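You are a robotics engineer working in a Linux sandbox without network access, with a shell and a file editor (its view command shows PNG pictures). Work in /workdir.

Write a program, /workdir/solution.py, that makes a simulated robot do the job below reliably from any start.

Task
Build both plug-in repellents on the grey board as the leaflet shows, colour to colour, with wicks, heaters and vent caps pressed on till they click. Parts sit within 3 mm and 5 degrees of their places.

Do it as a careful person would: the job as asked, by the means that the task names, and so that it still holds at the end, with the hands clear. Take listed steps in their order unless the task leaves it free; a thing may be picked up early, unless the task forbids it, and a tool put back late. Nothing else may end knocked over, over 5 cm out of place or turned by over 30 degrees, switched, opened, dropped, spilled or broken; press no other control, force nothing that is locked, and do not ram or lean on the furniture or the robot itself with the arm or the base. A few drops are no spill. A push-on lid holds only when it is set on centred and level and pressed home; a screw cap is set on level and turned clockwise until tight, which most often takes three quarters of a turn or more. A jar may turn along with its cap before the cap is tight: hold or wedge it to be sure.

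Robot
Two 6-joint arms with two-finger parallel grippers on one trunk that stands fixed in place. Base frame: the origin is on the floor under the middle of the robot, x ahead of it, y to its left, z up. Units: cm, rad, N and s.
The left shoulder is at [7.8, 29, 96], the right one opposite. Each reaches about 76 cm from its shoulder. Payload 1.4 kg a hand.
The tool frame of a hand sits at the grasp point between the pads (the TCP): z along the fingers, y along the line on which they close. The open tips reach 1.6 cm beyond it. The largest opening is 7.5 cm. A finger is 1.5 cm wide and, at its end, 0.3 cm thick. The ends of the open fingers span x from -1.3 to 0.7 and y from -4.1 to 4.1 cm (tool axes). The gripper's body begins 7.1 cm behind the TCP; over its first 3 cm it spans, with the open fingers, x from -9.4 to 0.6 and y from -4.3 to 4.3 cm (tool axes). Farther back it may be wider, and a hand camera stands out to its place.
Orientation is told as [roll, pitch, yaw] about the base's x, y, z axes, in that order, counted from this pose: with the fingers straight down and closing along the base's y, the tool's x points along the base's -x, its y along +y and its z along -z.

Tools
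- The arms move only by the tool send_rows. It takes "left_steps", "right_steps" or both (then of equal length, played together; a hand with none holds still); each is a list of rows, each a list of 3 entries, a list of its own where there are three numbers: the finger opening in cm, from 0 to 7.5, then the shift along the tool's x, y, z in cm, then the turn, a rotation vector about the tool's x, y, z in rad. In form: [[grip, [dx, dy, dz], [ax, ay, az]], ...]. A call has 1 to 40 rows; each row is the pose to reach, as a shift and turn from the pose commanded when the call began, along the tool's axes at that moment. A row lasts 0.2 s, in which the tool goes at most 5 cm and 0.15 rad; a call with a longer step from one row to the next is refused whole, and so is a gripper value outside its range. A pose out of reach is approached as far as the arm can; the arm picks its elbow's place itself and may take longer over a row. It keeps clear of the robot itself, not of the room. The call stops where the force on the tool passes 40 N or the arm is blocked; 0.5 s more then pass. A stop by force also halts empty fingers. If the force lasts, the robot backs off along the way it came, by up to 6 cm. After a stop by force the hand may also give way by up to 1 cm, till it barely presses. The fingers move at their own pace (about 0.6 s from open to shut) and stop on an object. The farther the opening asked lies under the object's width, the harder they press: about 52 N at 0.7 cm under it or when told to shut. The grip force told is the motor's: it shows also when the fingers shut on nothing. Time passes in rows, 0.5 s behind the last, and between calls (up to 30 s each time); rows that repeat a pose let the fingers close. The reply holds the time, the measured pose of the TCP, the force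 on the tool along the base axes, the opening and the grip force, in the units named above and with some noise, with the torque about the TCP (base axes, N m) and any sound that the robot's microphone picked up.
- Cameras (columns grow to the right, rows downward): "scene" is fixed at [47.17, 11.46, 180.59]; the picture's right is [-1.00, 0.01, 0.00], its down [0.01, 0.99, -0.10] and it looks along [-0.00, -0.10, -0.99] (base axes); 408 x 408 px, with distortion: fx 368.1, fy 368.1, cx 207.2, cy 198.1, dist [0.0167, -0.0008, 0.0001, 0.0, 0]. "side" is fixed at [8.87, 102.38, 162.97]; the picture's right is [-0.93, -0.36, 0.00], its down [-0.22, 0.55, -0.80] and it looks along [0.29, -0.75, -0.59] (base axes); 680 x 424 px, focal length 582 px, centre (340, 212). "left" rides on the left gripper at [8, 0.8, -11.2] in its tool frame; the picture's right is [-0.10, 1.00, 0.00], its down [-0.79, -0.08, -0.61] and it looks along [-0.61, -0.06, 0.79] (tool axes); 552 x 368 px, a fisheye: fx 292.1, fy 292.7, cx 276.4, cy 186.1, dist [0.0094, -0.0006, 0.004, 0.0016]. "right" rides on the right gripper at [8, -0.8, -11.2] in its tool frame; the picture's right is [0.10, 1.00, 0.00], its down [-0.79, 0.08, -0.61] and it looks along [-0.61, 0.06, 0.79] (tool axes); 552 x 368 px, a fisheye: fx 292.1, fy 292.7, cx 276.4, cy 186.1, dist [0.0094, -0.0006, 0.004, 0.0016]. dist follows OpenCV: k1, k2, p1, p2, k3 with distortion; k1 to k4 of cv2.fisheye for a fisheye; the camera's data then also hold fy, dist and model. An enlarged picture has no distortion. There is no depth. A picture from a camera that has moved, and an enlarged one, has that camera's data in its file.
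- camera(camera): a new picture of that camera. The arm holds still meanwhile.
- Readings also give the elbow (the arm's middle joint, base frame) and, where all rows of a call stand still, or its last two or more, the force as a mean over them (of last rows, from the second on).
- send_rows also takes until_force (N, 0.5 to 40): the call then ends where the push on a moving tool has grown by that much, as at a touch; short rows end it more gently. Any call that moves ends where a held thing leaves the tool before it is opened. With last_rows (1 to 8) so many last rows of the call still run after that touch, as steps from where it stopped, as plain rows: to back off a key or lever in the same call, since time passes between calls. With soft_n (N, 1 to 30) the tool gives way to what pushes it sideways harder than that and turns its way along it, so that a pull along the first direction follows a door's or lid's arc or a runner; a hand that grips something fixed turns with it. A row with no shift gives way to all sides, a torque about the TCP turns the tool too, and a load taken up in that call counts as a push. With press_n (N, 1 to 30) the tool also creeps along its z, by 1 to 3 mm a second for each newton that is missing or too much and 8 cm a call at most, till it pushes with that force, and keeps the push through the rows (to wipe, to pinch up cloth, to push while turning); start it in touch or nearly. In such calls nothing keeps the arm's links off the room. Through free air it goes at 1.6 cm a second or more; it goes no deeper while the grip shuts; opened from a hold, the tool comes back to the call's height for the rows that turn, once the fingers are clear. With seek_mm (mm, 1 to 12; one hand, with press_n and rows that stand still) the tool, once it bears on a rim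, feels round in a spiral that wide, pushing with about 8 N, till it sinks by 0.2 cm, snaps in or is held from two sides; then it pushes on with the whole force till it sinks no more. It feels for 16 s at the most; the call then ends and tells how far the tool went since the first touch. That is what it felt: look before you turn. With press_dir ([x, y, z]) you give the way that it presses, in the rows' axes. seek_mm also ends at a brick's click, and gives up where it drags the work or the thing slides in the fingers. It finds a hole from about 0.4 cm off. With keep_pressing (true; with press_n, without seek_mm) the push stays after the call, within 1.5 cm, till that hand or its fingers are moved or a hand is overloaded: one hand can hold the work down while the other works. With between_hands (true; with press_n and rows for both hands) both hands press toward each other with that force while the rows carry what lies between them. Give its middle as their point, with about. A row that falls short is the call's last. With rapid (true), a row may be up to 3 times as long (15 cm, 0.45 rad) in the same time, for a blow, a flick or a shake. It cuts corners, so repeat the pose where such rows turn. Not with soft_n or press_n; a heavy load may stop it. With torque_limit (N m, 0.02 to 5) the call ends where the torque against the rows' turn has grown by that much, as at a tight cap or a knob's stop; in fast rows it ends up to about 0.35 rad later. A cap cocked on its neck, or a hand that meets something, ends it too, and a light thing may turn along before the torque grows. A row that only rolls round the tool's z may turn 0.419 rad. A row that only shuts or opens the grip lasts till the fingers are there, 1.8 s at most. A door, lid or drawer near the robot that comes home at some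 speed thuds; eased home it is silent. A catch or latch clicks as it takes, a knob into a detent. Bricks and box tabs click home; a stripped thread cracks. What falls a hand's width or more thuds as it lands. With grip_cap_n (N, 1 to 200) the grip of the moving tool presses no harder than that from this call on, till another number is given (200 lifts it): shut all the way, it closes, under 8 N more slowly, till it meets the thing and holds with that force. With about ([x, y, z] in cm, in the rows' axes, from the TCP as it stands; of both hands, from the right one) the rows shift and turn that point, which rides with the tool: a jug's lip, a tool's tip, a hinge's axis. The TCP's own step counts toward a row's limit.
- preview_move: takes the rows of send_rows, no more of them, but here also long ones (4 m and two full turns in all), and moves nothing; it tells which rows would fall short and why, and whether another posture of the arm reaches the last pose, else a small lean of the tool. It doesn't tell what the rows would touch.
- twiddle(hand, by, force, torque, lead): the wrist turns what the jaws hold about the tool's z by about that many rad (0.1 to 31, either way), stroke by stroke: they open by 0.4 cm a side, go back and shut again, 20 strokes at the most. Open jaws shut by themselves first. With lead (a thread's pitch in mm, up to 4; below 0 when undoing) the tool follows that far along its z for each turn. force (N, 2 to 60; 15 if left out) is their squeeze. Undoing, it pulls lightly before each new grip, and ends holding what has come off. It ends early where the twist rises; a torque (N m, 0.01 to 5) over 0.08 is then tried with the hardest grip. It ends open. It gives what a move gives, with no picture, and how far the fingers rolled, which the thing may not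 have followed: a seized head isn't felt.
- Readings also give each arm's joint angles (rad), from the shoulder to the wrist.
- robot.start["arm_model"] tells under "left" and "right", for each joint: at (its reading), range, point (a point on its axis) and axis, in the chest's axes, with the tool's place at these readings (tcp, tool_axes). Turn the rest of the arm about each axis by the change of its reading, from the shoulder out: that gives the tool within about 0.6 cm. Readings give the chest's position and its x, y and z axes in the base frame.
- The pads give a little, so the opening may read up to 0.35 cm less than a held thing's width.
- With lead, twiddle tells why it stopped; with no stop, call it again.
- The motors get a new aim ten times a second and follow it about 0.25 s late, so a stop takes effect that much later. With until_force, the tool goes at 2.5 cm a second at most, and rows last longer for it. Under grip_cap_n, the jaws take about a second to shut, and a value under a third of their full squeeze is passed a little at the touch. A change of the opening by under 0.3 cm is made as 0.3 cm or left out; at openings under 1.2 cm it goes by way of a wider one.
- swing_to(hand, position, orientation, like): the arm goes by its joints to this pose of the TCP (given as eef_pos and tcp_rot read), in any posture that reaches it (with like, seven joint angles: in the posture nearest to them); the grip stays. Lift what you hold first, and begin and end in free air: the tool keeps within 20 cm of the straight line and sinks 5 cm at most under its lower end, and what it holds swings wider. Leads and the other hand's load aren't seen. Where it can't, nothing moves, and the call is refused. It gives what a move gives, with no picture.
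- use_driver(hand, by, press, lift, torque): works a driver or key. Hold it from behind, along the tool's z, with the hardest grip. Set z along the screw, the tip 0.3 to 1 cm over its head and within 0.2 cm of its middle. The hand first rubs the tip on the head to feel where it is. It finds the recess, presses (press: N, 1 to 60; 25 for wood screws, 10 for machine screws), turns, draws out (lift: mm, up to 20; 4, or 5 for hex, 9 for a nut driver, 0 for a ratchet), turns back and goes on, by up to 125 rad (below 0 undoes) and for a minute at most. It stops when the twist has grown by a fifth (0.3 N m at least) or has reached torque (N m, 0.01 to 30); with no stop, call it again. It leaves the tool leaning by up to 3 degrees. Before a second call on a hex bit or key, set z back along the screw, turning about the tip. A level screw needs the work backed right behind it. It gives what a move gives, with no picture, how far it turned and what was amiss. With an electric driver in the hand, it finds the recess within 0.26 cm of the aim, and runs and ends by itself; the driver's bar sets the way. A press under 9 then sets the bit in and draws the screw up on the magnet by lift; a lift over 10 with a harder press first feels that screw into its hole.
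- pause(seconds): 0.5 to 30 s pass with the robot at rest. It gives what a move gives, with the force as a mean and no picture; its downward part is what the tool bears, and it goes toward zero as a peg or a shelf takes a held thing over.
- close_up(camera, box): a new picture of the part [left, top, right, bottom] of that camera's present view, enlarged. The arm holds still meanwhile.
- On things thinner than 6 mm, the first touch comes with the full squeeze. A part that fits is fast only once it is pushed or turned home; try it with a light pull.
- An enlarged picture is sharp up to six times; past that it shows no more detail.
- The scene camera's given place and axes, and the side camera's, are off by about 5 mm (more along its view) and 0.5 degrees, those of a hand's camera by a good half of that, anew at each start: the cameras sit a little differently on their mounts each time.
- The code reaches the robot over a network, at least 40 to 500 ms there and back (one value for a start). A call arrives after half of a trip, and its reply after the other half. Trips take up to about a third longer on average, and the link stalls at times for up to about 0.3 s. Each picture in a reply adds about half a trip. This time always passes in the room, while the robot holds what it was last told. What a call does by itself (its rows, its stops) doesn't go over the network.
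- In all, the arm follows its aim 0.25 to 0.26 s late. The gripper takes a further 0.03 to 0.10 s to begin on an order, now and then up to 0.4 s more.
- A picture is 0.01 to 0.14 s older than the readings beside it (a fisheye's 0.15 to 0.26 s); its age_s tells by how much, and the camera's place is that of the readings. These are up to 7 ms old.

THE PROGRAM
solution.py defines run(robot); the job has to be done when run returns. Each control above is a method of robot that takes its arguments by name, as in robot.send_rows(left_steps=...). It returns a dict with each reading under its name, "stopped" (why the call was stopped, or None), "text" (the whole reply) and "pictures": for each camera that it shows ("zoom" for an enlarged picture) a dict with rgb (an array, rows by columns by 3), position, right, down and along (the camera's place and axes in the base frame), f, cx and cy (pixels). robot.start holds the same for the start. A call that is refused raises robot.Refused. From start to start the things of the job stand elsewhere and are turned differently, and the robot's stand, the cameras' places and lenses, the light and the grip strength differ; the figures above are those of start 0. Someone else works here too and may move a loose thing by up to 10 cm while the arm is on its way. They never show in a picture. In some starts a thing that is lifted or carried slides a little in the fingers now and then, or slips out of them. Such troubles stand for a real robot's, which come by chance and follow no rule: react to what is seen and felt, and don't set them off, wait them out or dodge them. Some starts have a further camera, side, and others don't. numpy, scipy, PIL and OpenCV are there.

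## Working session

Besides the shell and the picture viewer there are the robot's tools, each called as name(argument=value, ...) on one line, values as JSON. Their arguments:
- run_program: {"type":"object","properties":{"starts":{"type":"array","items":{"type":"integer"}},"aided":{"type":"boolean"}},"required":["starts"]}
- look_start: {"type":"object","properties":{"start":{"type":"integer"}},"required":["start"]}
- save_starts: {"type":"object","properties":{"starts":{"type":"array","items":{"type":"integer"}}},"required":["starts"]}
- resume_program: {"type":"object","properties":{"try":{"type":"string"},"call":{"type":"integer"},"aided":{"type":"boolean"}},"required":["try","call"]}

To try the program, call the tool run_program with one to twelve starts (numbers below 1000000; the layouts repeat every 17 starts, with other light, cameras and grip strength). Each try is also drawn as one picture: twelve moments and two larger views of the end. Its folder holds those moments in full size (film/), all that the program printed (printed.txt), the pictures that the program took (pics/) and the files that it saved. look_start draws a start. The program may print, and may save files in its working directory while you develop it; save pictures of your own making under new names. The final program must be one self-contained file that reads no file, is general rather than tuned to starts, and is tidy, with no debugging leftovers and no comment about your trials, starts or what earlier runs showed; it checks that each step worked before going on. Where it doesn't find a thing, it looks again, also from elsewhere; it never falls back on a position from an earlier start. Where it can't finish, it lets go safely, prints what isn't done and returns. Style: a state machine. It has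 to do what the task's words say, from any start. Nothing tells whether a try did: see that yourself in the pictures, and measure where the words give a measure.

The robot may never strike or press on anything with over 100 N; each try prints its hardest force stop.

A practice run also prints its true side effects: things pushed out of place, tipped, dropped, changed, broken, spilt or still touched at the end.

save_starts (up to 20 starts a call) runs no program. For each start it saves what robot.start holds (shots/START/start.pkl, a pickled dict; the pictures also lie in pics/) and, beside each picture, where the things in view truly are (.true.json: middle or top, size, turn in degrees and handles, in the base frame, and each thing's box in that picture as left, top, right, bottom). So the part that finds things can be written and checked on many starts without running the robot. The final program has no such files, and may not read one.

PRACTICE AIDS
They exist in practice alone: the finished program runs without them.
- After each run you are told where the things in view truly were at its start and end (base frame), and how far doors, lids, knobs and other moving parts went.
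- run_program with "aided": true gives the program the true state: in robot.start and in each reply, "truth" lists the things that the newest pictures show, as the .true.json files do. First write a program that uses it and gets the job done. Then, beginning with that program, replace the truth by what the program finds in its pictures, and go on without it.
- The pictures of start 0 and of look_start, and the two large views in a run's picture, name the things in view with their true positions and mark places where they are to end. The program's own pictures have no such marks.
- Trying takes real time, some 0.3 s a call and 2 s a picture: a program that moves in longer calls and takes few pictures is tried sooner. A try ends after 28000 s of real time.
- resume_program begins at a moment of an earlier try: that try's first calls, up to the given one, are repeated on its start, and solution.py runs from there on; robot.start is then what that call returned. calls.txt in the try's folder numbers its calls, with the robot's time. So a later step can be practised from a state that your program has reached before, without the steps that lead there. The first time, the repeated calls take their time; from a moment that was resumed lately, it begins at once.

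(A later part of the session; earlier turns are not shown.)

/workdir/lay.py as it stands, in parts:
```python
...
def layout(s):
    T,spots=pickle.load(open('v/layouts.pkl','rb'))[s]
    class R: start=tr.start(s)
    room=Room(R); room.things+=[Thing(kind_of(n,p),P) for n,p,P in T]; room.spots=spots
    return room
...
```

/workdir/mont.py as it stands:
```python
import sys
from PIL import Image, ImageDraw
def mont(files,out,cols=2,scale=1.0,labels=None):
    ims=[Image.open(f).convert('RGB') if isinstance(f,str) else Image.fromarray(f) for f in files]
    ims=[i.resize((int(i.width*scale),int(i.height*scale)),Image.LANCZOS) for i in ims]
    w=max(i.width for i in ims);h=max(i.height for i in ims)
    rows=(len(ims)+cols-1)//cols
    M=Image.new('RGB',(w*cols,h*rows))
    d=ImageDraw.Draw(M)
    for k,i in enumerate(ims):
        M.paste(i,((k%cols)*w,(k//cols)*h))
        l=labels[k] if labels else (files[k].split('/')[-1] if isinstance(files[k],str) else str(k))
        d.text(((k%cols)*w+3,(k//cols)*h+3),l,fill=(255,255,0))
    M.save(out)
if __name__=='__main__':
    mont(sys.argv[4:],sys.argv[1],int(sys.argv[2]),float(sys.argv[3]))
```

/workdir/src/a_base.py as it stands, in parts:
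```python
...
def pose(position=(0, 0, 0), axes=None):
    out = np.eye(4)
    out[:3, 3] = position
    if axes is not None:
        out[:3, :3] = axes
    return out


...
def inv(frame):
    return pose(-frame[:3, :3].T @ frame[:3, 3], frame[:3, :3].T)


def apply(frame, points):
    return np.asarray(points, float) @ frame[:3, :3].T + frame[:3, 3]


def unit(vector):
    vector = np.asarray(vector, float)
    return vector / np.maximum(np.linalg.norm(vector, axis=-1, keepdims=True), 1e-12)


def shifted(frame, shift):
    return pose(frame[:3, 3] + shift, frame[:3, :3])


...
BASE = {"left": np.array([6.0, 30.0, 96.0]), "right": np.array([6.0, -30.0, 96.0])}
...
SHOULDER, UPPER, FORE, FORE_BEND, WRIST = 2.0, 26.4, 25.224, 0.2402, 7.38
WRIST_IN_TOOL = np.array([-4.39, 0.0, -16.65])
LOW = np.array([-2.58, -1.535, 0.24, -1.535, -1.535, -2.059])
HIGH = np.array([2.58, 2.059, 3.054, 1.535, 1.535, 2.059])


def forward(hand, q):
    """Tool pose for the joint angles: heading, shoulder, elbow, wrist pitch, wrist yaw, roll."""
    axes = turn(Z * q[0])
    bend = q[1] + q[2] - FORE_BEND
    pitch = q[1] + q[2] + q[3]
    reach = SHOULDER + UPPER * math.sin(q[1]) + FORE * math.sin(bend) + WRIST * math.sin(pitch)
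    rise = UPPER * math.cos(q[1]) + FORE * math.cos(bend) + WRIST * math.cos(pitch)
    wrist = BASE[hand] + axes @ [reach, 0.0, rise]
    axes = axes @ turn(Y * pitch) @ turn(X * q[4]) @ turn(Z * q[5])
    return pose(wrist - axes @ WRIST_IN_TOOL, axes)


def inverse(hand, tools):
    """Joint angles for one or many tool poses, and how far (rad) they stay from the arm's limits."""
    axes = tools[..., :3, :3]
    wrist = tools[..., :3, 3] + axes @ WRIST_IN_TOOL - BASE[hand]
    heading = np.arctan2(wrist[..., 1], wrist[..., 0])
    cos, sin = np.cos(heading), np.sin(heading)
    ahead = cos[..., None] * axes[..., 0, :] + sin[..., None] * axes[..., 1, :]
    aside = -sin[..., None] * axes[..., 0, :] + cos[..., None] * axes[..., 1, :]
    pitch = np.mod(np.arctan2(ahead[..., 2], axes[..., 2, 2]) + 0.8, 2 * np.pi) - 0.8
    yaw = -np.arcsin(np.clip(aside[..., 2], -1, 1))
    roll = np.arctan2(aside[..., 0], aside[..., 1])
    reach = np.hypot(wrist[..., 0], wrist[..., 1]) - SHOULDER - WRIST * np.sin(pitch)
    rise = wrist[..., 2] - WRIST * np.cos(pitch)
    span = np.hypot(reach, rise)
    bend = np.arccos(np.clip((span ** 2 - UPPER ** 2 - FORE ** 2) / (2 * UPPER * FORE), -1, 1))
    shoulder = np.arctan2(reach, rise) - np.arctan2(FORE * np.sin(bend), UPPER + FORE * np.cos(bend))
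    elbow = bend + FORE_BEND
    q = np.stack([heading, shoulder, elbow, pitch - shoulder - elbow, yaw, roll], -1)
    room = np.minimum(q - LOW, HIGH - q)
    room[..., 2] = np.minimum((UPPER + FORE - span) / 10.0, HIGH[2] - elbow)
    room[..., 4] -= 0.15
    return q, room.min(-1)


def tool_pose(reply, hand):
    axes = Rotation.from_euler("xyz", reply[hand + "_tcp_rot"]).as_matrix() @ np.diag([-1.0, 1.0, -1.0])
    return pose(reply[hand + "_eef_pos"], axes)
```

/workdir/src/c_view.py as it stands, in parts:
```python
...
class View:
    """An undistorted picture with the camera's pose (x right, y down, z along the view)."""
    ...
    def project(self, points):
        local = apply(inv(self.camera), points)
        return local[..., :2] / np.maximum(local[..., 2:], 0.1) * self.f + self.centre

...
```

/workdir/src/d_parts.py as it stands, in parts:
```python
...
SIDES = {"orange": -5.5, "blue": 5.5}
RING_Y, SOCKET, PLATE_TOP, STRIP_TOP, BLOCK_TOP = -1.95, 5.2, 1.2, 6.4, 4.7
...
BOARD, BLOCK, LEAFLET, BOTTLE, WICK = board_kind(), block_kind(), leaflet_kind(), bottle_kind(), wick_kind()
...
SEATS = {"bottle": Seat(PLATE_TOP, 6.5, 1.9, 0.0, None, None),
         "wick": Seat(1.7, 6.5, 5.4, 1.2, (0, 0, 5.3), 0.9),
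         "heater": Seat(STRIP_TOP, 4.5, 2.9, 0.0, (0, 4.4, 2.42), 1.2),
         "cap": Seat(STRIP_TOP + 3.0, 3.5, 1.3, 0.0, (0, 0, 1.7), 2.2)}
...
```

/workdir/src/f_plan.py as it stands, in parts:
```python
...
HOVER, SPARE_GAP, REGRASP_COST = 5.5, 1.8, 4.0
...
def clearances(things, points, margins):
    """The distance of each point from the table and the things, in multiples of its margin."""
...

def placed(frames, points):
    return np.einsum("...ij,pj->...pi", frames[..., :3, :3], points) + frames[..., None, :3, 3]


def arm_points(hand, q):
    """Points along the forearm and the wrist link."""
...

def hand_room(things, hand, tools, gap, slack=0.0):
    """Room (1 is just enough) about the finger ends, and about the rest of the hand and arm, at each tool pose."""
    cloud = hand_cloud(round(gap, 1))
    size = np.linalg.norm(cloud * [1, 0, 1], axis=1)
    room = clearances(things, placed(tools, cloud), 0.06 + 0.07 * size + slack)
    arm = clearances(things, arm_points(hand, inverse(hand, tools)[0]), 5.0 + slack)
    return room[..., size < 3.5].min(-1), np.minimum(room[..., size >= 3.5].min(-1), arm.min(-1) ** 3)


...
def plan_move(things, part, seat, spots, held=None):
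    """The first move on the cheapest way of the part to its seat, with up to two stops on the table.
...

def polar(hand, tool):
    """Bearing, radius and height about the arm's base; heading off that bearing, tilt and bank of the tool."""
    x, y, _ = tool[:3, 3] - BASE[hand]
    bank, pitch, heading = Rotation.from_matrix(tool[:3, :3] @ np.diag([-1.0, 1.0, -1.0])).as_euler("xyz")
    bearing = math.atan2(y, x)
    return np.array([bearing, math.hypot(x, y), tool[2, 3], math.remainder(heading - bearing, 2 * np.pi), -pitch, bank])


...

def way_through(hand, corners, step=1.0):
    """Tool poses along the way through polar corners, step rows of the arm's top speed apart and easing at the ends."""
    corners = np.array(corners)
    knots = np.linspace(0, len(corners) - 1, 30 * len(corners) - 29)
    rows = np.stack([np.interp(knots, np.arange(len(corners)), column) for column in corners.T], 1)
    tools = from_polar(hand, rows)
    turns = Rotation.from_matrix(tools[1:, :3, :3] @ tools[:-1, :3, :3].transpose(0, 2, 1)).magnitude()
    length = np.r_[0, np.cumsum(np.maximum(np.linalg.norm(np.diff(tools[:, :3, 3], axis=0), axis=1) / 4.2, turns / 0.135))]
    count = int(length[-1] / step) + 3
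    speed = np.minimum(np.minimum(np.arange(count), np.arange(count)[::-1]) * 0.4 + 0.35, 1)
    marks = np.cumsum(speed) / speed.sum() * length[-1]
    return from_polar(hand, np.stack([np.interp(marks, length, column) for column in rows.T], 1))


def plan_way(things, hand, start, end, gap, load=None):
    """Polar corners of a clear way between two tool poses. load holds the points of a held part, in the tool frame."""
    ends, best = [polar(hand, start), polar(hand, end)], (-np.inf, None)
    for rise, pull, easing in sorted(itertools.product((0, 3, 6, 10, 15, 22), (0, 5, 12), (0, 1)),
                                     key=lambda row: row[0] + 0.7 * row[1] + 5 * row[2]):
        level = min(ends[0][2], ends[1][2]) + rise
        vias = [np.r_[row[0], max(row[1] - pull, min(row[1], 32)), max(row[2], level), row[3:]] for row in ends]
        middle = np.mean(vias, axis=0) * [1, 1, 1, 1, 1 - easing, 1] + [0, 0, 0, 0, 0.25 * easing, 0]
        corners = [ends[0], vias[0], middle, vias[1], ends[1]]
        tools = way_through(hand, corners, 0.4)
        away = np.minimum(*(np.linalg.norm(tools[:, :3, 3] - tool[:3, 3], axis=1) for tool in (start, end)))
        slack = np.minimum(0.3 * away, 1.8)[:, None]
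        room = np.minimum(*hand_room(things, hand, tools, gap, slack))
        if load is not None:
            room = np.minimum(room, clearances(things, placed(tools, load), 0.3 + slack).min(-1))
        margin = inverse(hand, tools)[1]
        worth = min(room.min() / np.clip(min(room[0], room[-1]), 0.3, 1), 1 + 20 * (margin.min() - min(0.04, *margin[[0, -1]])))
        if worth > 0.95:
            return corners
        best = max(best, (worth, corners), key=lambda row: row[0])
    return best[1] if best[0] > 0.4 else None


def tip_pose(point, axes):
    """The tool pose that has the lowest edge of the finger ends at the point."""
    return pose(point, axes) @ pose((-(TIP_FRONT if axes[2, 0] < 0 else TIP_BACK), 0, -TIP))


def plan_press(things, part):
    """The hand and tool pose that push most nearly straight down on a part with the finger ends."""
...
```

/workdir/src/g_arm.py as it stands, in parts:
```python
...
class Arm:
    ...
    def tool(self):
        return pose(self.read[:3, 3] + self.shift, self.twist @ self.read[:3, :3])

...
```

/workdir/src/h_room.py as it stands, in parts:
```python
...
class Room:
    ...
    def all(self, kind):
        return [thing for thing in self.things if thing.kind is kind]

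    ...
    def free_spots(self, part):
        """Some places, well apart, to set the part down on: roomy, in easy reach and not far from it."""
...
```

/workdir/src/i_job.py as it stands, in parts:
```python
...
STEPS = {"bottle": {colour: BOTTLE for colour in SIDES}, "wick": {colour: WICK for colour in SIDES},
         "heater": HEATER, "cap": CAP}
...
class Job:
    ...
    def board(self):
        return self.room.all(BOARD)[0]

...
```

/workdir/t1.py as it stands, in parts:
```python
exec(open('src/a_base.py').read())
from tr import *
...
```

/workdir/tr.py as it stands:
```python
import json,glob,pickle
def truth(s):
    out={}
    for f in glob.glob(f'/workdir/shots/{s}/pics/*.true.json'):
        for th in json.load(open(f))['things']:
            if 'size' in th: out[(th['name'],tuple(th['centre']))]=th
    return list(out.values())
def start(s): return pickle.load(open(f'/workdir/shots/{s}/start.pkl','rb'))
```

View /workdir/v/a.png

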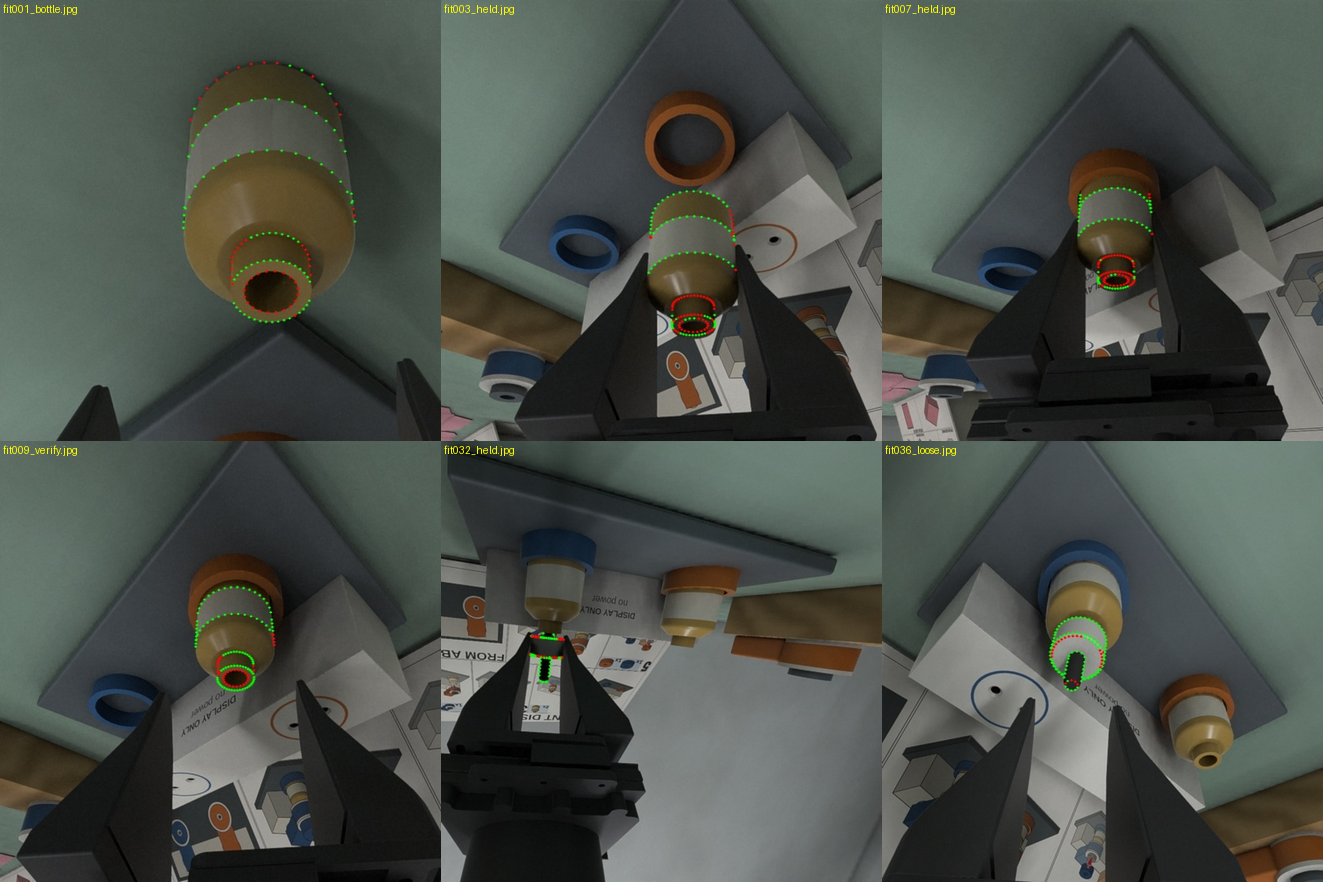

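```bash
cd /workdir && python3 - <<'E'
p='src/a_base.py'; s=open(p).read()
a=s.index("def forward(hand, q):"); b=s.index("def tool_pose(")
s=s[:a]+'''def forward(hand, q):
    """Tool poses for one or many rows of joint angles: heading, shoulder, elbow, wrist pitch, wrist yaw, roll."""
    rows = np.atleast_2d(q)
    pitch = rows[:, 1:4].sum(1)
    axes = (Rotation.from_euler("ZYX", np.c_[rows[:, 0], pitch, rows[:, 4]])
            * Rotation.from_rotvec(rows[:, 5:] * Z)).as_matrix()
    tools = np.tile(np.eye(4), (len(rows), 1, 1))
    tools[:, :3, :3], tools[:, :3, 3] = axes, arm_points(hand, rows)[:, -1] - axes @ WRIST_IN_TOOL
    return tools.reshape(*np.shape(q)[:-1], 4, 4)


def arm_points(hand, q):
    """Two points along the forearm, the wrist's pitch joint and its yaw joint."""
    angles = np.stack([q[..., 1], q[..., 1] + q[..., 2] - FORE_BEND, q[..., 1:4].sum(-1)], -1)
    lengths = np.array([[UPPER, FORE * part, WRIST * end] for part, end in ((0.4, 0), (0.7, 0), (1, 0), (1, 1))]).T
    reach, rise = SHOULDER + np.sin(angles) @ lengths, np.cos(angles) @ lengths
    return BASE[hand] + np.stack([reach * np.cos(q[..., :1]), reach * np.sin(q[..., :1]), rise], -1)


def bend_to(reach, rise):
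    """The shoulder and elbow angles that put the wrist's pitch joint there."""
    bend = np.arccos(np.clip((reach ** 2 + rise ** 2 - UPPER ** 2 - FORE ** 2) / (2 * UPPER * FORE), -1, 1))
    return np.arctan2(reach, rise) - np.arctan2(FORE * np.sin(bend), UPPER + FORE * np.cos(bend)), bend + FORE_BEND


def inverse(hand, tools):
    """Joint angles for one or many tool poses, and how far (rad) they stay from the arm's limits."""
    axes = tools[..., :3, :3]
    wrist = tools[..., :3, 3] + axes @ WRIST_IN_TOOL - BASE[hand]
    heading = np.arctan2(wrist[..., 1], wrist[..., 0])
    cos, sin = np.cos(heading), np.sin(heading)
    ahead = cos[..., None] * axes[..., 0, :] + sin[..., None] * axes[..., 1, :]
    aside = -sin[..., None] * axes[..., 0, :] + cos[..., None] * axes[..., 1, :]
    pitch = np.mod(np.arctan2(ahead[..., 2], axes[..., 2, 2]) + 0.8, 2 * np.pi) - 0.8
    yaw = -np.arcsin(np.clip(aside[..., 2], -1, 1))
    roll = np.arctan2(aside[..., 0], aside[..., 1])
    reach = np.hypot(wrist[..., 0], wrist[..., 1]) - SHOULDER - WRIST * np.sin(pitch)
    rise = wrist[..., 2] - WRIST * np.cos(pitch)
    shoulder, elbow = bend_to(reach, rise)
    q = np.stack([heading, shoulder, elbow, pitch - shoulder - elbow, yaw, roll], -1)
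    room = np.minimum(q - LOW, HIGH - q)
    room[..., 2] = np.minimum((UPPER + FORE - np.hypot(reach, rise)) / 10.0, HIGH[2] - elbow)
    room[..., 4] -= 0.15
    return q, room.min(-1)


def yielding(hand, tool, point, force):
    """The step, in the tool's frame, by which a force (N) at a point of the tool bends the soft joints."""
    q = inverse(hand, tool)[0]
    here, local = forward(hand, q), apply(inv(tool), point)
    slopes = (placed(forward(hand, q + 1e-4 * np.eye(6)), local[None])[:, 0] - apply(here, local)) / 1e-2
    return inv(here) @ forward(hand, q + slopes @ force / STIFFNESS)


'''+s[b:]
s=s.replace("HIGH = np.array([2.58, 2.059, 3.054, 1.535, 1.535, 2.059])\n","HIGH = np.array([2.58, 2.059, 3.054, 1.535, 1.535, 2.059])\nSTIFFNESS = np.array([200.0, 350.0, 230.0, 15.0, 15.0, 9.0])\n")
s=s.replace('''def unit(vector):''','''def placed(frames, points):
    return np.einsum("...ij,pj->...pi", frames[..., :3, :3], points) + frames[..., None, :3, 3]


def unit(vector):''')
open(p,'w').write(s)

p='src/f_plan.py'; s=open(p).read()
a=s.index("def placed("); b=s.index("def hand_room(")
s=s[:a]+s[b:]
a=s.index("def polar("); b=s.index("def tip_pose(")
s=s[:a]+'''def way_through(hand, corners, step=1.0):
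    """Tool poses along a way through rows of joint angles, step rows of top speed apart and easing at the ends."""
    knots = np.linspace(0, len(corners) - 1, 30 * len(corners) - 29)
    rows = np.stack([np.interp(knots, np.arange(len(corners)), column) for column in np.transpose(corners)], 1)
    tools = forward(hand, rows)
    shifts = np.linalg.norm(np.diff(tools[:, :3, 3], axis=0), axis=1)
    turns = Rotation.from_matrix(tools[1:, :3, :3] @ tools[:-1, :3, :3].transpose(0, 2, 1)).magnitude()
    length = np.r_[0, np.cumsum(np.max([shifts / 4.2, turns / 0.135, np.abs(np.diff(rows, axis=0)).max(1) / 0.2], 0))]
    count = int(length[-1] / step) + 3
    speed = np.minimum(np.minimum(np.arange(count), np.arange(count)[::-1]) * 0.4 + 0.35, 1)
    marks = np.cumsum(speed) / speed.sum() * length[-1]
    return forward(hand, np.stack([np.interp(marks, length, column) for column in rows.T], 1))


def drawn_back(hand, q, rise, pull):
    """The posture with the wrist higher by rise and nearer by pull, as far as the joints allow."""
    joint = arm_points(hand, q)[2] - BASE[hand]
    reach = math.hypot(*joint[:2]) - SHOULDER
    place = np.array([max(reach - pull, min(reach, 16.0)), joint[2] + rise])
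    shoulder, elbow = bend_to(*place * min(1, max(UPPER + FORE - 1.5, math.hypot(reach, joint[2])) / math.hypot(*place)))
    pitch = np.clip(q[1:4].sum() - shoulder - elbow, min(q[3], LOW[3] + 0.12), max(q[3], HIGH[3] - 0.12))
    return np.array([q[0], shoulder, elbow, pitch, *q[4:]])


def plan_way(things, hand, start, end, gap, load=None):
    """The corners of a clear way between two postures. load holds the points of a held part, in the tool frame."""
    ends, best = forward(hand, np.array([start, end])), (-np.inf, None)
    for rise, pull in sorted(itertools.product((0, 3, 6, 10, 15, 22), (0, 5, 12)), key=lambda row: row[0] + 0.7 * row[1]):
        level = ends[:, 2, 3].min() + rise
        corners = [start, *(drawn_back(hand, q, max(level - tool[2, 3], 0), pull) for q, tool in zip((start, end), ends)), end]
        tools = way_through(hand, corners, 0.4)
        away = np.linalg.norm(tools[:, None, :3, 3] - ends[:, :3, 3], axis=2).min(1)
        slack = np.minimum(0.3 * away, 1.8)[:, None]
        room = np.minimum(*hand_room(things, hand, tools, gap, slack))
        if load is not None:
            room = np.minimum(room, clearances(things, placed(tools, load), 0.3 + slack).min(-1))
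        worth = room.min() / np.clip(min(room[0], room[-1]), 0.3, 1)
        if worth > 0.95:
            return corners
        best = max(best, (worth, corners), key=lambda row: row[0])
    return best[1] if best[0] > 0.4 else None


'''+s[b:]
open(p,'w').write(s)
E
cat > p1.py <<'E'
from lay import *
import dv
def polar(hand, tool):
    x, y, _ = tool[:3, 3] - BASE[hand]
    bank, pitch, heading = Rotation.from_matrix(tool[:3, :3] @ np.diag([-1.0, 1.0, -1.0])).as_euler("xyz")
    bearing = math.atan2(y, x)
    return np.array([bearing, math.hypot(x, y), tool[2, 3], math.remainder(heading - bearing, 2 * np.pi), -pitch, bank])
def desc(hand,T):
    p=polar(hand,T); q,m=inverse(hand,T); return f"r{p[1]:.0f} h{np.degrees(p[3]):.0f} t{np.degrees(p[4]):.0f} m{m:.2f}"
if __name__=='__main__':
  only=os.environ.get('ONLY')
  for s in [int(a) for a in sys.argv[1:]]:
    room=layout(s); board=room.all(BOARD)[0]; print('layout',s)
    for name,kinds in STEPS.items():
        done=[]
        for n in range(2):
            seats={c:board.pose@pose((SIDES[c],RING_Y,SEATS[name].height)) for c in SIDES if c not in done}
            opts=[(plan_move(room.things,p,seats[c],room.free_spots(p)),p,c) for c in seats for p in room.all(kinds[c]) if p not in done]
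            opts=[(m.cost if m else 1e3,m,p,c) for m,p,c in opts]
            _,m,part,colour=min(opts,key=lambda o:1.01*o[0]+min([k for k,_,p,c in opts if p is not o[2] and c!=o[3]],default=0))
            done+=[part,colour]; seat=seats[colour]
            line=f'  {name} {colour[0]}:'; cost=m.cost if m else 99
            for k in range(4):
                t0=time.time(); m=plan_move(room.things,part,seat,room.free_spots(part))
                if m is None: line+=f' NONE r{min(np.linalg.norm((part.middle-b)[:2]) for b in BASE.values()):.0f}'; cost=99; break
                a,b=m.start@m.grip,m.goal@m.grip
                w=plan_way([t for t in room.things if t is not part],m.hand,inverse(m.hand,shifted(a,Z*HOVER))[0],inverse(m.hand,shifted(b,Z*(SEATS[name].clear if m.seated else HOVER)))[0],m.width,apply(inv(m.grip),part.kind.cloud))
                line+=f' [{m.hand[0]} c{m.cost:.1f} w{m.width} {desc(m.hand,a)} > {desc(m.hand,b)} way {"NONE" if w is None else len(way_through(m.hand,w))}]'
                if w is None: cost=99
                part.pose=m.goal
                if m.seated: break
            part.pose=seat
            if name!='bottle':
                h,T=plan_press(room.things,part); line+=' press '+(f'{h[0]} {desc(h,T)}' if h else 'NONE')
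                if not h: cost=99
            if not only or cost>float(only): print(line,flush=True)
E
python3 - <<'E'
from dv import *
q=np.random.uniform(-1,1,(50,6))*.5+[0,.5,1.3,.5,0,0]
print(np.abs(inverse('left',forward('left',q))[0]-q).max(), forward('left',np.array([0.503, 0.206, 1.606, 1.325, 0.005, -0.497]))[:3,3])
T=forward('left',np.array([0, .9, 1.0, .5, 0., 0])); print(T[:3,3], yielding('left',T,T[:3,3],-Z*20))
E
ONLY=2.5 python3 p1.py 0 1 2 3 4 5 6 7 8 > v/p1a.txt & ONLY=2.5 python3 p1.py 9 10 11 12 13 14 15 16 > v/p1b.txt; wait; cat v/p1a.txt v/p1b.txt
```

```text
2.4424906541753444e-15 [32.348 42.013 97.78 ]
[66.798 30.    89.484] [[ 0.971  0.     0.238  6.943]
 [-0.     1.     0.     0.   ]
 [-0.238 -0.     0.971  0.245]
 [ 0.     0.     0.     1.   ]]
layout 0
  wick b: [l c5.2 w2.3 r30 h-4 t49 m0.18 > r51 h-124 t-41 m0.08 way 25] press l r51 h-49 t15 m0.27
  heater b: [r c5.8 w5.0 r45 h-14 t7 m0.64 > r43 h-87 t21 m0.49 way 16] [r c1.3 w3.48 r42 h87 t24 m0.46 > r59 h-29 t37 m0.36 way 18] press l r48 h14 t12 m0.49
  heater o: [l c5.9 w5.0 r48 h1 t15 m0.71 > r42 h84 t28 m0.46 way 19] [l c1.2 w3.48 r41 h-89 t17 m0.49 > r55 h48 t30 m0.33 way 21] press l r55 h13 t24 m0.29
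layout 1
  wick b: [r c6.1 w2.3 r49 h33 t11 m0.43 > r35 h63 t11 m1.00 way 8] [r c1.4 w2.3 r35 h62 t-26 m0.51 > r60 h-4 t64 m0.97 way 18] press l r50 h4 t12 m0.33
layout 2
  wick b: [r c5.0 w2.3 r40 h-12 t4 m0.83 > r30 h-43 t4 m0.95 way 10] [r c0.6 w2.3 r31 h-42 t-26 m0.49 > r46 h-9 t64 m0.62 way 22] press r r47 h1 t12 m0.59
layout 3
  wick o: [l c3.3 w2.3 r33 h-5 t49 m0.28 > r57 h-118 t-41 m0.17 way 23] press r r56 h-0 t24 m0.27
  wick b: [l c5.7 w2.3 r41 h-32 t26 m1.08 > r35 h63 t26 m0.90 way 23] [l c0.6 w2.3 r35 h62 t-26 m0.51 > r52 h1 t64 m0.75 way 23] press l r53 h23 t18 m0.26
  heater b: [r c4.7 w5.0 r50 h-19 t22 m0.73 > r42 h26 t36 m0.95 way 14] [l c0.5 w3.48 r41 h-71 t2 m0.75 > r48 h23 t15 m0.58 way 17] press l r49 h5 t12 m0.37
  heater o: [l c4.9 w5.0 r48 h7 t15 m0.65 > r39 h-30 t28 m0.97 way 18] [r c0.7 w3.48 r44 h67 t9 m0.75 > r52 h-35 t23 m0.49 way 18] press r r52 h-23 t18 m0.28
layout 4
  wick o: [l c2.8 w2.3 r36 h95 t26 m0.29 > r50 h-110 t-64 m0.27 way 35] press l r51 h-3 t12 m0.25
layout 5
  wick o: NONE r59 press l r42 h-3 t12 m0.82
layout 6
  wick b: [r c5.8 w2.3 r59 h3 t34 m0.41 > r35 h57 t34 m0.86 way 10] [r c0.7 w2.3 r36 h55 t-26 m0.43 > r62 h-17 t64 m1.05 way 21] press l r51 h-38 t15 m0.27
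layout 7
  wick o: [l c3.3 w2.3 r45 h-88 t26 m0.43 > r54 h-109 t-64 m0.27 way 18] press l r54 h17 t21 m0.27
  wick b: [r c5.1 w2.3 r40 h-40 t4 m0.85 > r37 h-66 t4 m0.92 way 8] [r c0.6 w2.3 r37 h-65 t-26 m0.49 > r55 h-3 t64 m0.85 way 22] press r r56 h4 t24 m0.21
layout 8
  wick o: NONE r61 press l r53 h-2 t18 m0.26
  heater o: NONE r69 press l r52 h-37 t18 m0.28
  cap o: NONE r71 press l r53 h-2 t21 m0.29
layout 9
  bottle b: NONE r66
  wick o: [r c5.0 w2.3 r42 h-6 t4 m0.77 > r30 h-48 t4 m0.91 way 8] [r c0.6 w2.3 r30 h-47 t-26 m0.54 > r52 h-22 t64 m0.85 way 23] press l r46 h2 t12 m0.70
  wick b: [l c6.5 w2.3 r54 h68 t34 m0.22 > r33 h42 t34 m0.65 way 11] [l c0.7 w2.3 r34 h41 t-26 m0.39 > r53 h2 t64 m0.78 way 23] press r r48 h-1 t12 m0.51
layout 10
  wick o: [l c6.2 w2.3 r58 h2 t34 m0.54 > r61 h7 t34 m0.24 way 23] [r c0.8 w2.3 r24 h-68 t-26 m0.84 > r57 h-33 t64 m0.74 way 24] press l r44 h4 t12 m0.77
  heater b: [r c2.7 w5.0 r40 h-80 t45 m0.43 > r63 h24 t45 m0.27 way 20] press l r54 h-2 t21 m0.26
  heater o: NONE r66 press l r43 h-1 t12 m0.73
  cap b: [r c3.5 w4.2 r25 h80 t49 m0.18 > r63 h-4 t49 m0.52 way 18] press l r54 h-7 t24 m0.30
  cap o: NONE r70 press l r44 h4 t12 m0.64
layout 11
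  bottle o: [l c5.2 w3.6 r65 h4 t49 m0.40 > r51 h-2 t49 m1.09 way 9] [l c0.5 w3.6 r51 h-2 t19 m0.60 > r52 h40 t19 m0.38 way 8]
  bottle b: [r c5.3 w3.6 r42 h-86 t-11 m0.71 > r24 h-1 t-11 m0.83 way 14] [l c1.0 w3.6 r60 h-3 t34 m0.32 > r44 h41 t34 m0.97 way 16]
  wick o: NONE r72 press l r52 h-37 t18 m0.27
  wick b: NONE r34 press l r45 h4 t12 m0.74
  heater b: [r c5.2 w5.0 r42 h90 t53 m0.09 > r65 h-34 t53 m0.19 way 23] press l r41 h-22 t12 m0.76
  heater o: NONE r65 press l r50 h-13 t12 m0.28
  cap o: [l c2.6 w4.2 r66 h2 t49 m0.25 > r52 h10 t49 m1.20 way 13] press l r52 h3 t18 m0.23
layout 12
  wick b: [r c6.2 w2.3 r48 h-22 t19 m0.87 > r51 h8 t19 m0.60 way 7] [l c1.6 w2.3 r37 h91 t-26 m0.79 > r55 h-4 t64 m0.84 way 21] press l r56 h1 t24 m0.25
layout 13
  wick b: [l c5.6 w2.3 r51 h-101 t4 m0.27 > r36 h60 t4 m0.94 way 30] [l c0.7 w2.3 r37 h59 t-26 m0.44 > r50 h-4 t64 m0.70 way 20] press l r51 h3 t12 m0.23
  cap o: NONE r75 press l r54 h-9 t24 m0.29
layout 14
  wick o: [l c6.2 w2.3 r56 h-30 t34 m0.56 > r39 h-23 t34 m0.83 way 13] [r c1.3 w2.3 r48 h-108 t-26 m0.40 > r63 h-3 t64 m1.05 way 22] press l r50 h-0 t12 m0.33
layout 15
  wick o: [l c5.5 w2.3 r43 h-38 t19 m1.11 > r35 h-53 t19 m0.97 way 8] [l c0.7 w2.3 r35 h-52 t-26 m0.42 > r42 h3 t64 m0.48 way 19] press l r43 h-2 t12 m0.79
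layout 16
  wick o: [r c3.2 w2.3 r48 h32 t26 m1.07 > r58 h-113 t-64 m0.18 way 26] press l r39 h2 t12 m0.87
  wick b: [r c5.6 w2.3 r50 h52 t11 m0.39 > r36 h60 t11 m1.04 way 7] [r c0.8 w2.3 r37 h59 t-26 m0.44 > r64 h4 t64 m0.90 way 19] press l r50 h-2 t12 m0.31
  heater b: [l c2.8 w5.0 r62 h-16 t45 m0.43 > r50 h81 t45 m0.35 way 20] press l r49 h3 t12 m0.36
```

```bash
cd /workdir && cat > top.py <<'E'
from lay import *
def top(room,k=7,extra=()):
    im=np.full((int(85*k),int(115*k),3),255,np.uint8)
    px=lambda p:np.c_[(65-np.atleast_2d(p)[:,1])*k,(85-np.atleast_2d(p)[:,0])*k].astype(np.int32)
    for s in room.spots: cv2.circle(im,tuple(px(s)[0]),2,(0,200,0),-1)
    for b in BASE.values():
        for r in (49,62,68): cv2.circle(im,tuple(px(b)[0]),int(r*k),(200,200,200),1)
    col=dict(orange=(0,120,255),blue=(255,80,0),amber=(0,170,200),wood=(60,100,150))
    for t in room.things[1:]:
        c=col.get(t.kind.paints[0],(0,0,0))
        if t.kind is LEAFLET:
            cv2.polylines(im,[px(apply(t.pose,[(-21,0,0),(21,0,0),(21,0,30.6),(-21,0,30.6)]))],True,(120,120,120),1); continue
        for i in range(len(t.kind.solids)):
            cv2.polylines(im,[cv2.convexHull(px(apply(t.pose,t.kind.cloud[24*i:24*i+24])))],True,c,1 if t.kind in (BOARD,BLOCK) else 2)
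    for P in extra:
        for p in px(P): cv2.circle(im,tuple(p),1,(0,0,255),-1)
    return im
if __name__=='__main__':
    fs=[]
    for s in sys.argv[1:]:
        cv2.imwrite(f'v/top{s}.png',top(layout(int(s)))); fs.append(f'v/top{s}.png')
    os.system('python3 mont.py v/a.png 2 1 '+' '.join(fs))
E
python3 top.py 5 8 9 10 11 13
```

```text
(no output)
```

View /workdir/v/a.png

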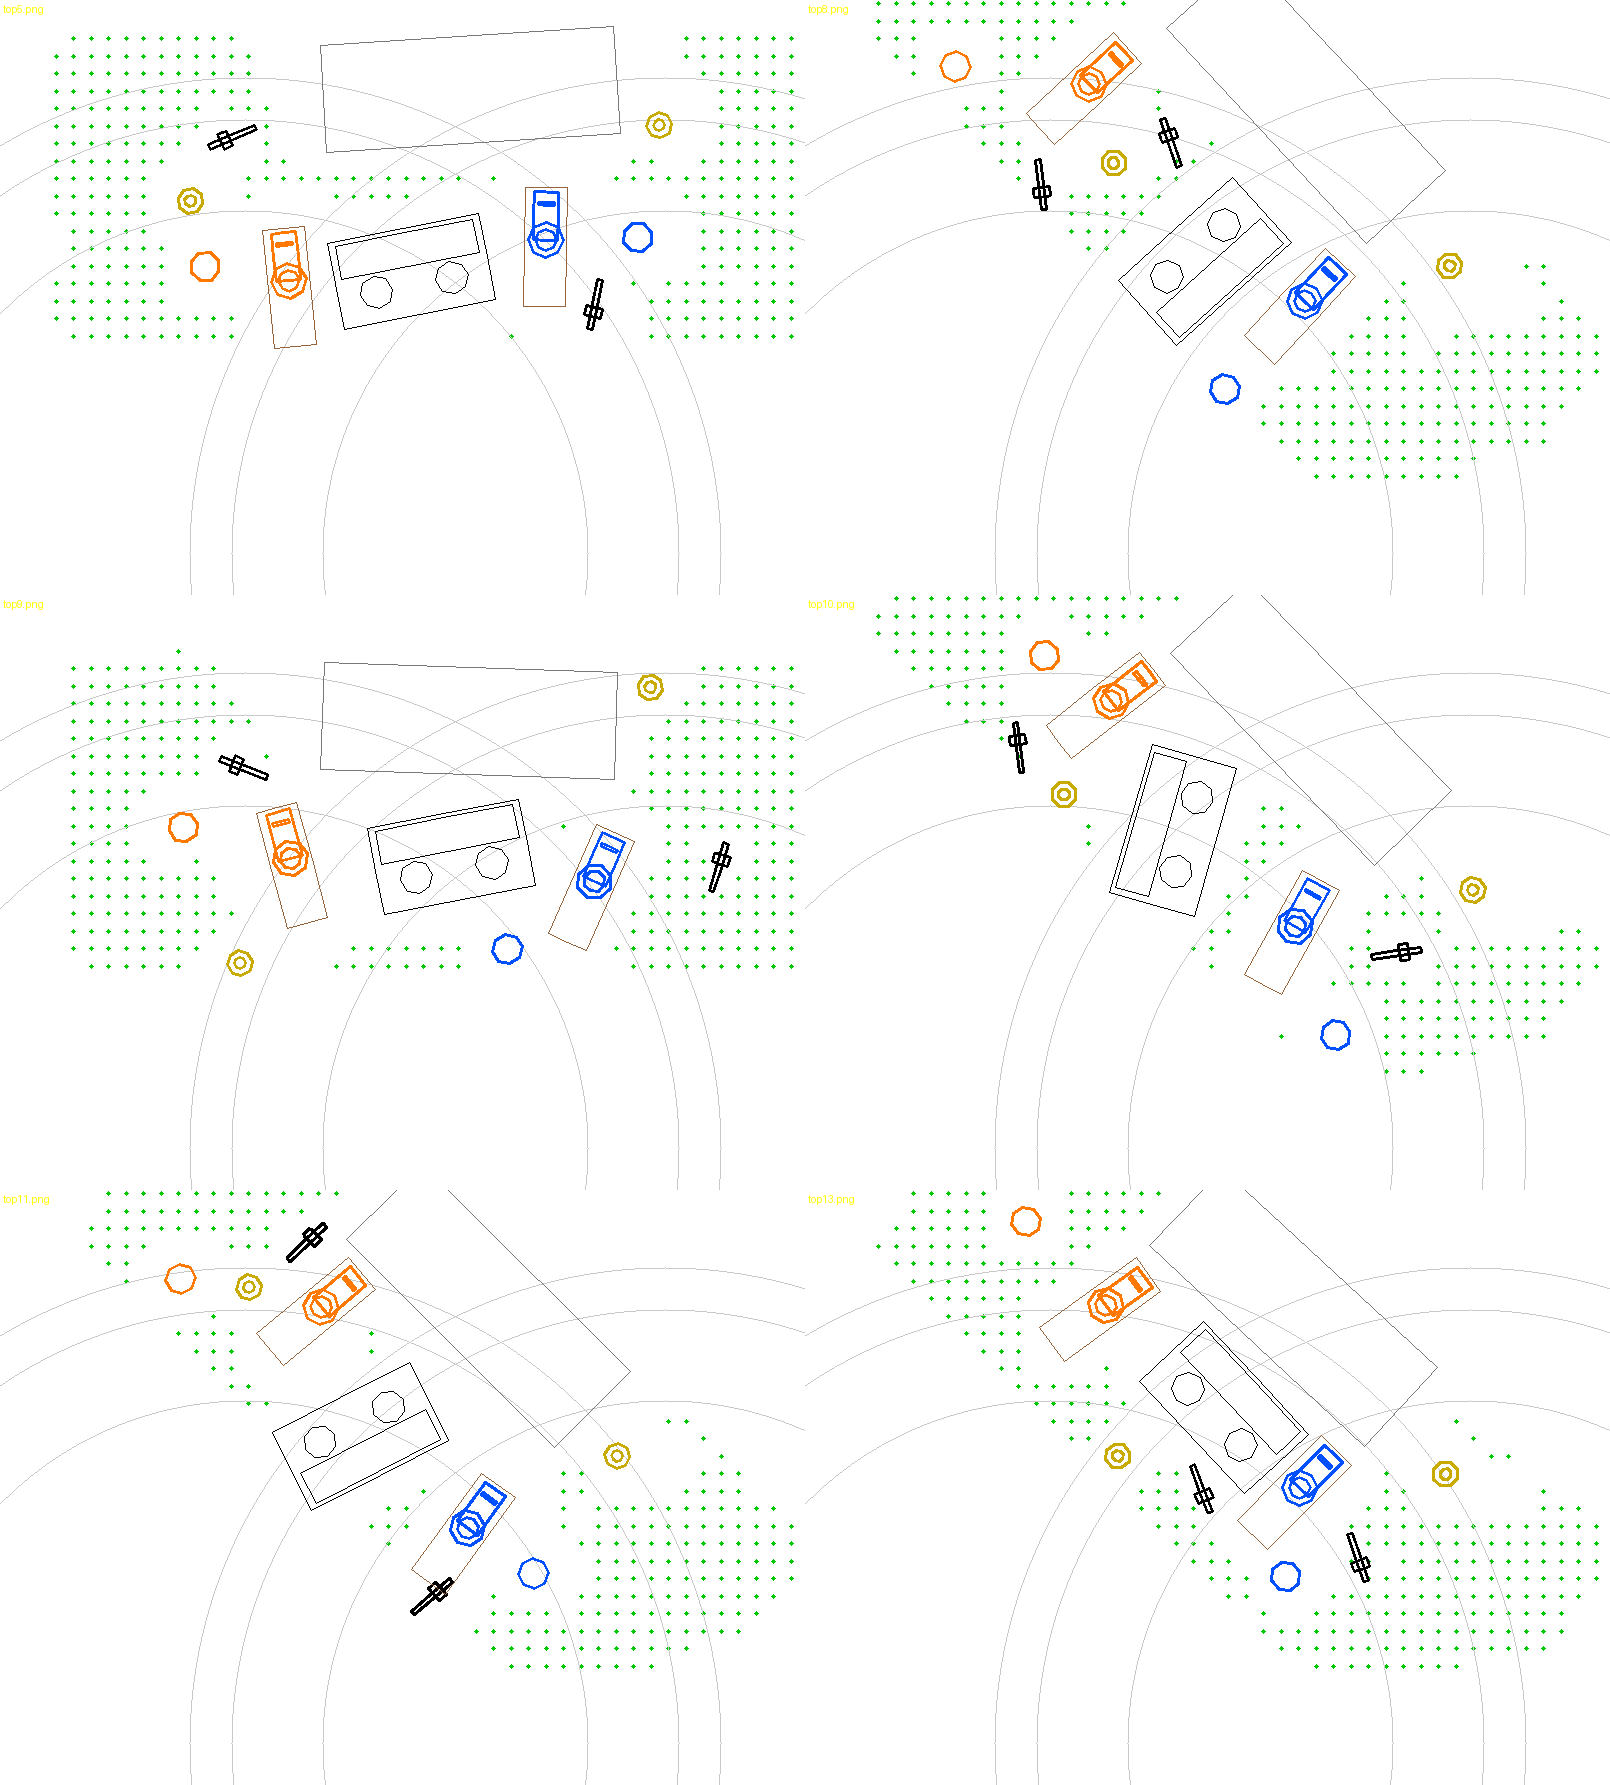

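```bash
cd /workdir && python3 - <<'E'
from lay import *
fs=[]
for s,k,P in ((11,11,(29,4,75)),(11,45,(29,4,75)),(13,13,(50,-5,77)),(9,9,(70,-26,77))):
    for c in ('scene','side'):
        pics=tr.start(k)['pictures']
        if c not in pics: continue
        v=View(pics[c]); p=v.project(np.array(P,float)); r=45
        im=cv2.getRectSubPix(v.rgb,(2*r,2*r),tuple(map(float,p))); im=cv2.resize(im,None,fx=5,fy=5,interpolation=cv2.INTER_CUBIC)
        f=f'v/c{k}{c}.png'; cv2.imwrite(f,im[...,::-1].clip(0,255)); fs.append(f)
os.system('python3 mont.py v/a.png 3 1 '+' '.join(fs))
for k in (11,45,13): print([(t['name'],t['centre'],t.get('yaw'),t.get('size')) for t in tr.truth(k) if 'block' in t['name'] or 'wick' in t['name'] or 'board' in t['name'] or 'blue heat' in t['name']])
E
```

```text
[('repellent board', [49.8, 13.5, 77.2], 117.0, [22.0, 12.5, 6.4]), ('wick plug', [77.5, 21.2, 75.1], 134.0, [2.3, 2.3, 7.1]), ('wick plug', [26.9, 3.3, 75.1], 131.0, [2.3, 2.3, 7.1]), ('blue heater', [38.5, -3.1, 79.7], -126.0, [5.0, 9.4, 5.6]), ('parts block', [35.9, -1.3, 76.3], -126.0, [6.0, 17.0, 4.7]), ('parts block', [67.7, 19.8, 76.3], -140.0, [6.0, 17.0, 4.7])]
[('repellent board', [49.8, 13.5, 77.2], 117.0, [22.0, 12.5, 6.4]), ('wick plug', [77.5, 21.2, 75.1], 134.0, [2.3, 2.3, 7.1]), ('wick plug', [26.9, 3.3, 75.1], 131.0, [2.3, 2.3, 7.1]), ('blue heater', [38.5, -3.1, 79.7], -126.0, [5.0, 9.4, 5.6]), ('parts block', [35.9, -1.3, 76.3], -126.0, [6.0, 17.0, 4.7])]
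[('repellent board', [53.9, 5.1, 77.2], -137.0, [22.0, 12.5, 6.4]), ('wick plug', [42.3, 8.4, 75.1], 21.0, [2.3, 2.3, 7.1]), ('wick plug', [32.5, -14.0, 75.1], 19.0, [2.3, 2.3, 7.1]), ('blue heater', [44.0, -7.2, 79.7], -135.0, [5.0, 9.4, 5.6]), ('parts block', [41.7, -4.9, 76.3], -135.0, [6.0, 17.0, 4.7])][ WARN:0@0.342] global loadsave.cpp:1063 imwrite_ Unsupported depth image for selected encoder is fallbacked to CV_8U.
```

View /workdir/v/a.png

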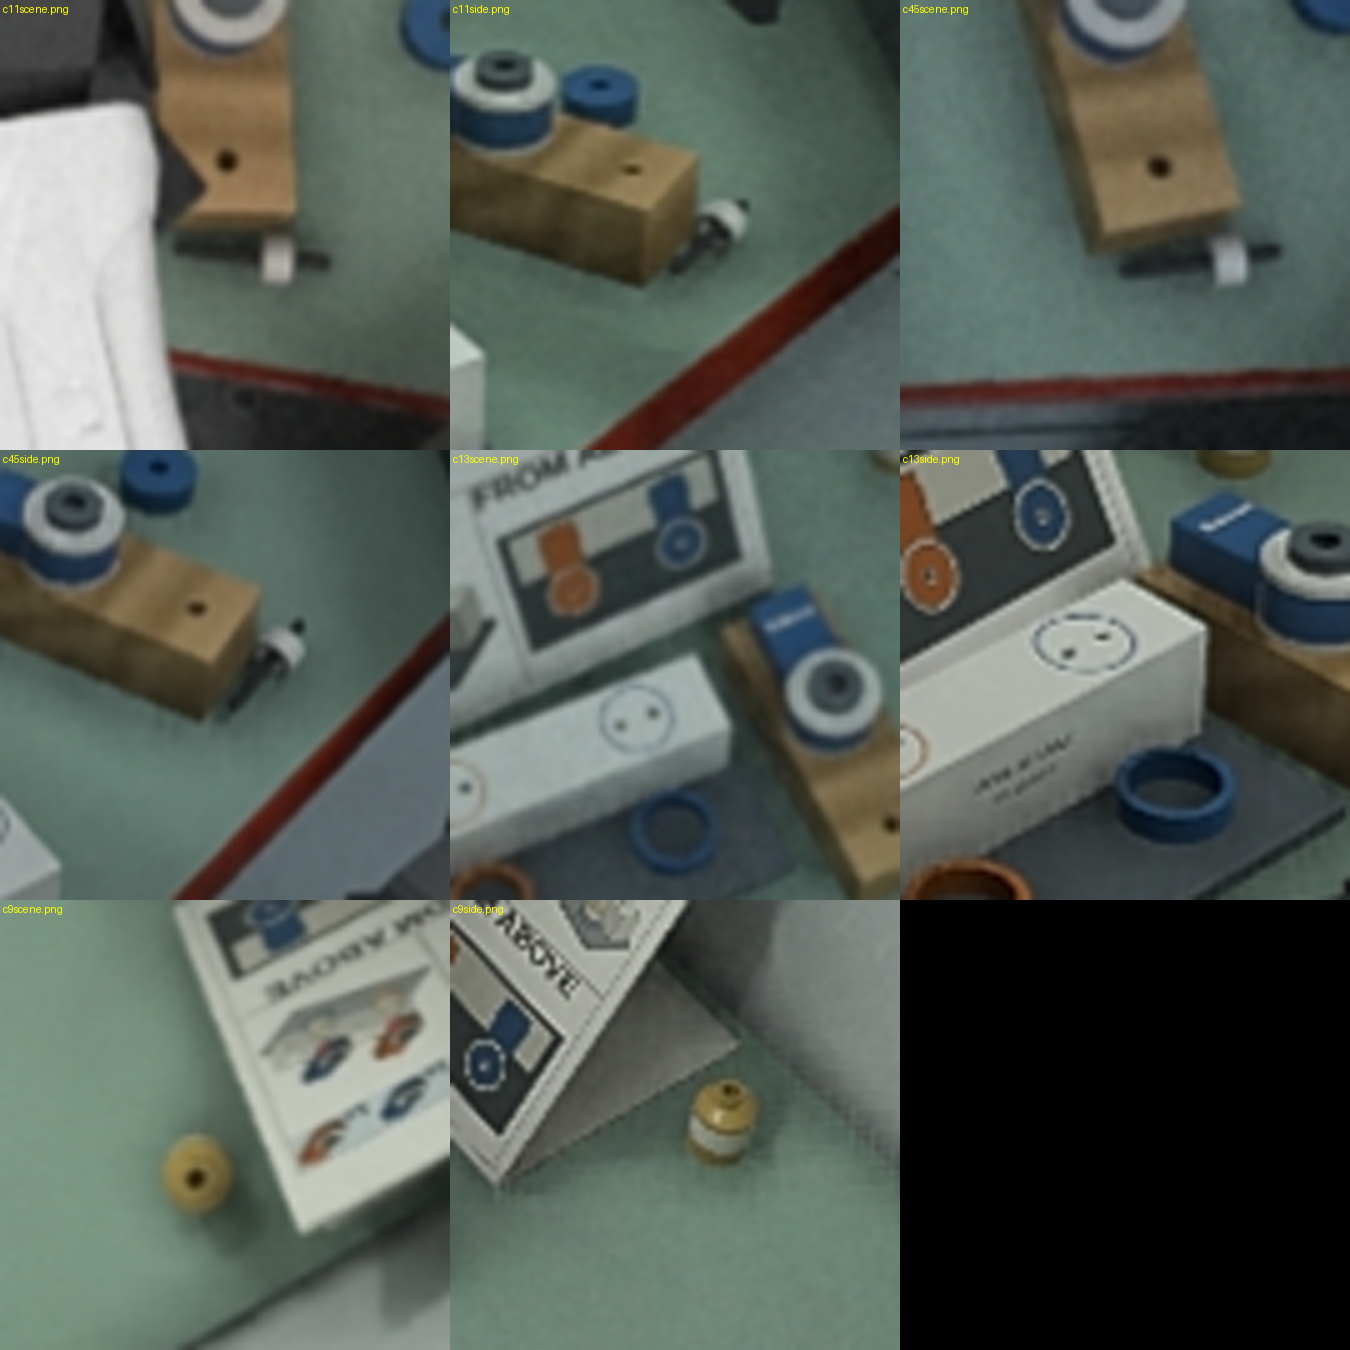

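```bash
cd /workdir
cat > x4.py <<'E'
def run(robot):
    np.set_printoptions(precision=2, suppress=True, linewidth=200)
    h='right'; r=robot.start; T0=tool_pose(r,h)
    def show(tag,r):
        T=tool_pose(r,h); print(tag, f"{r['clock']:.1f}", T[:3,3]-T0[:3,3], np.array(r.get(h+'_mean force',r[h+'_wrist_force'])), r[h+'_finger_gap'], r['stopped'], r.get('heard'), r.get('stops so far')); return r
    down=(-T0[2,:3])
    def rows(d,n=2,**k): return robot.send_rows(right_steps=[[0.9,(down*d).tolist(),[0,0,0]]]*n,**k)
    r=show('seek',rows(0,5,press_n=14,press_dir=down.tolist(),seek_mm=4)); print([l for l in r['text'].split('\n') if not l.startswith(('left_','right_','chest'))])
    show('press',rows(0,8,press_n=22,press_dir=down.tolist()))
    show('up',rows(-3,2))
E
cat src/*.py x4.py > solution.py
```

```text
(no output)
```

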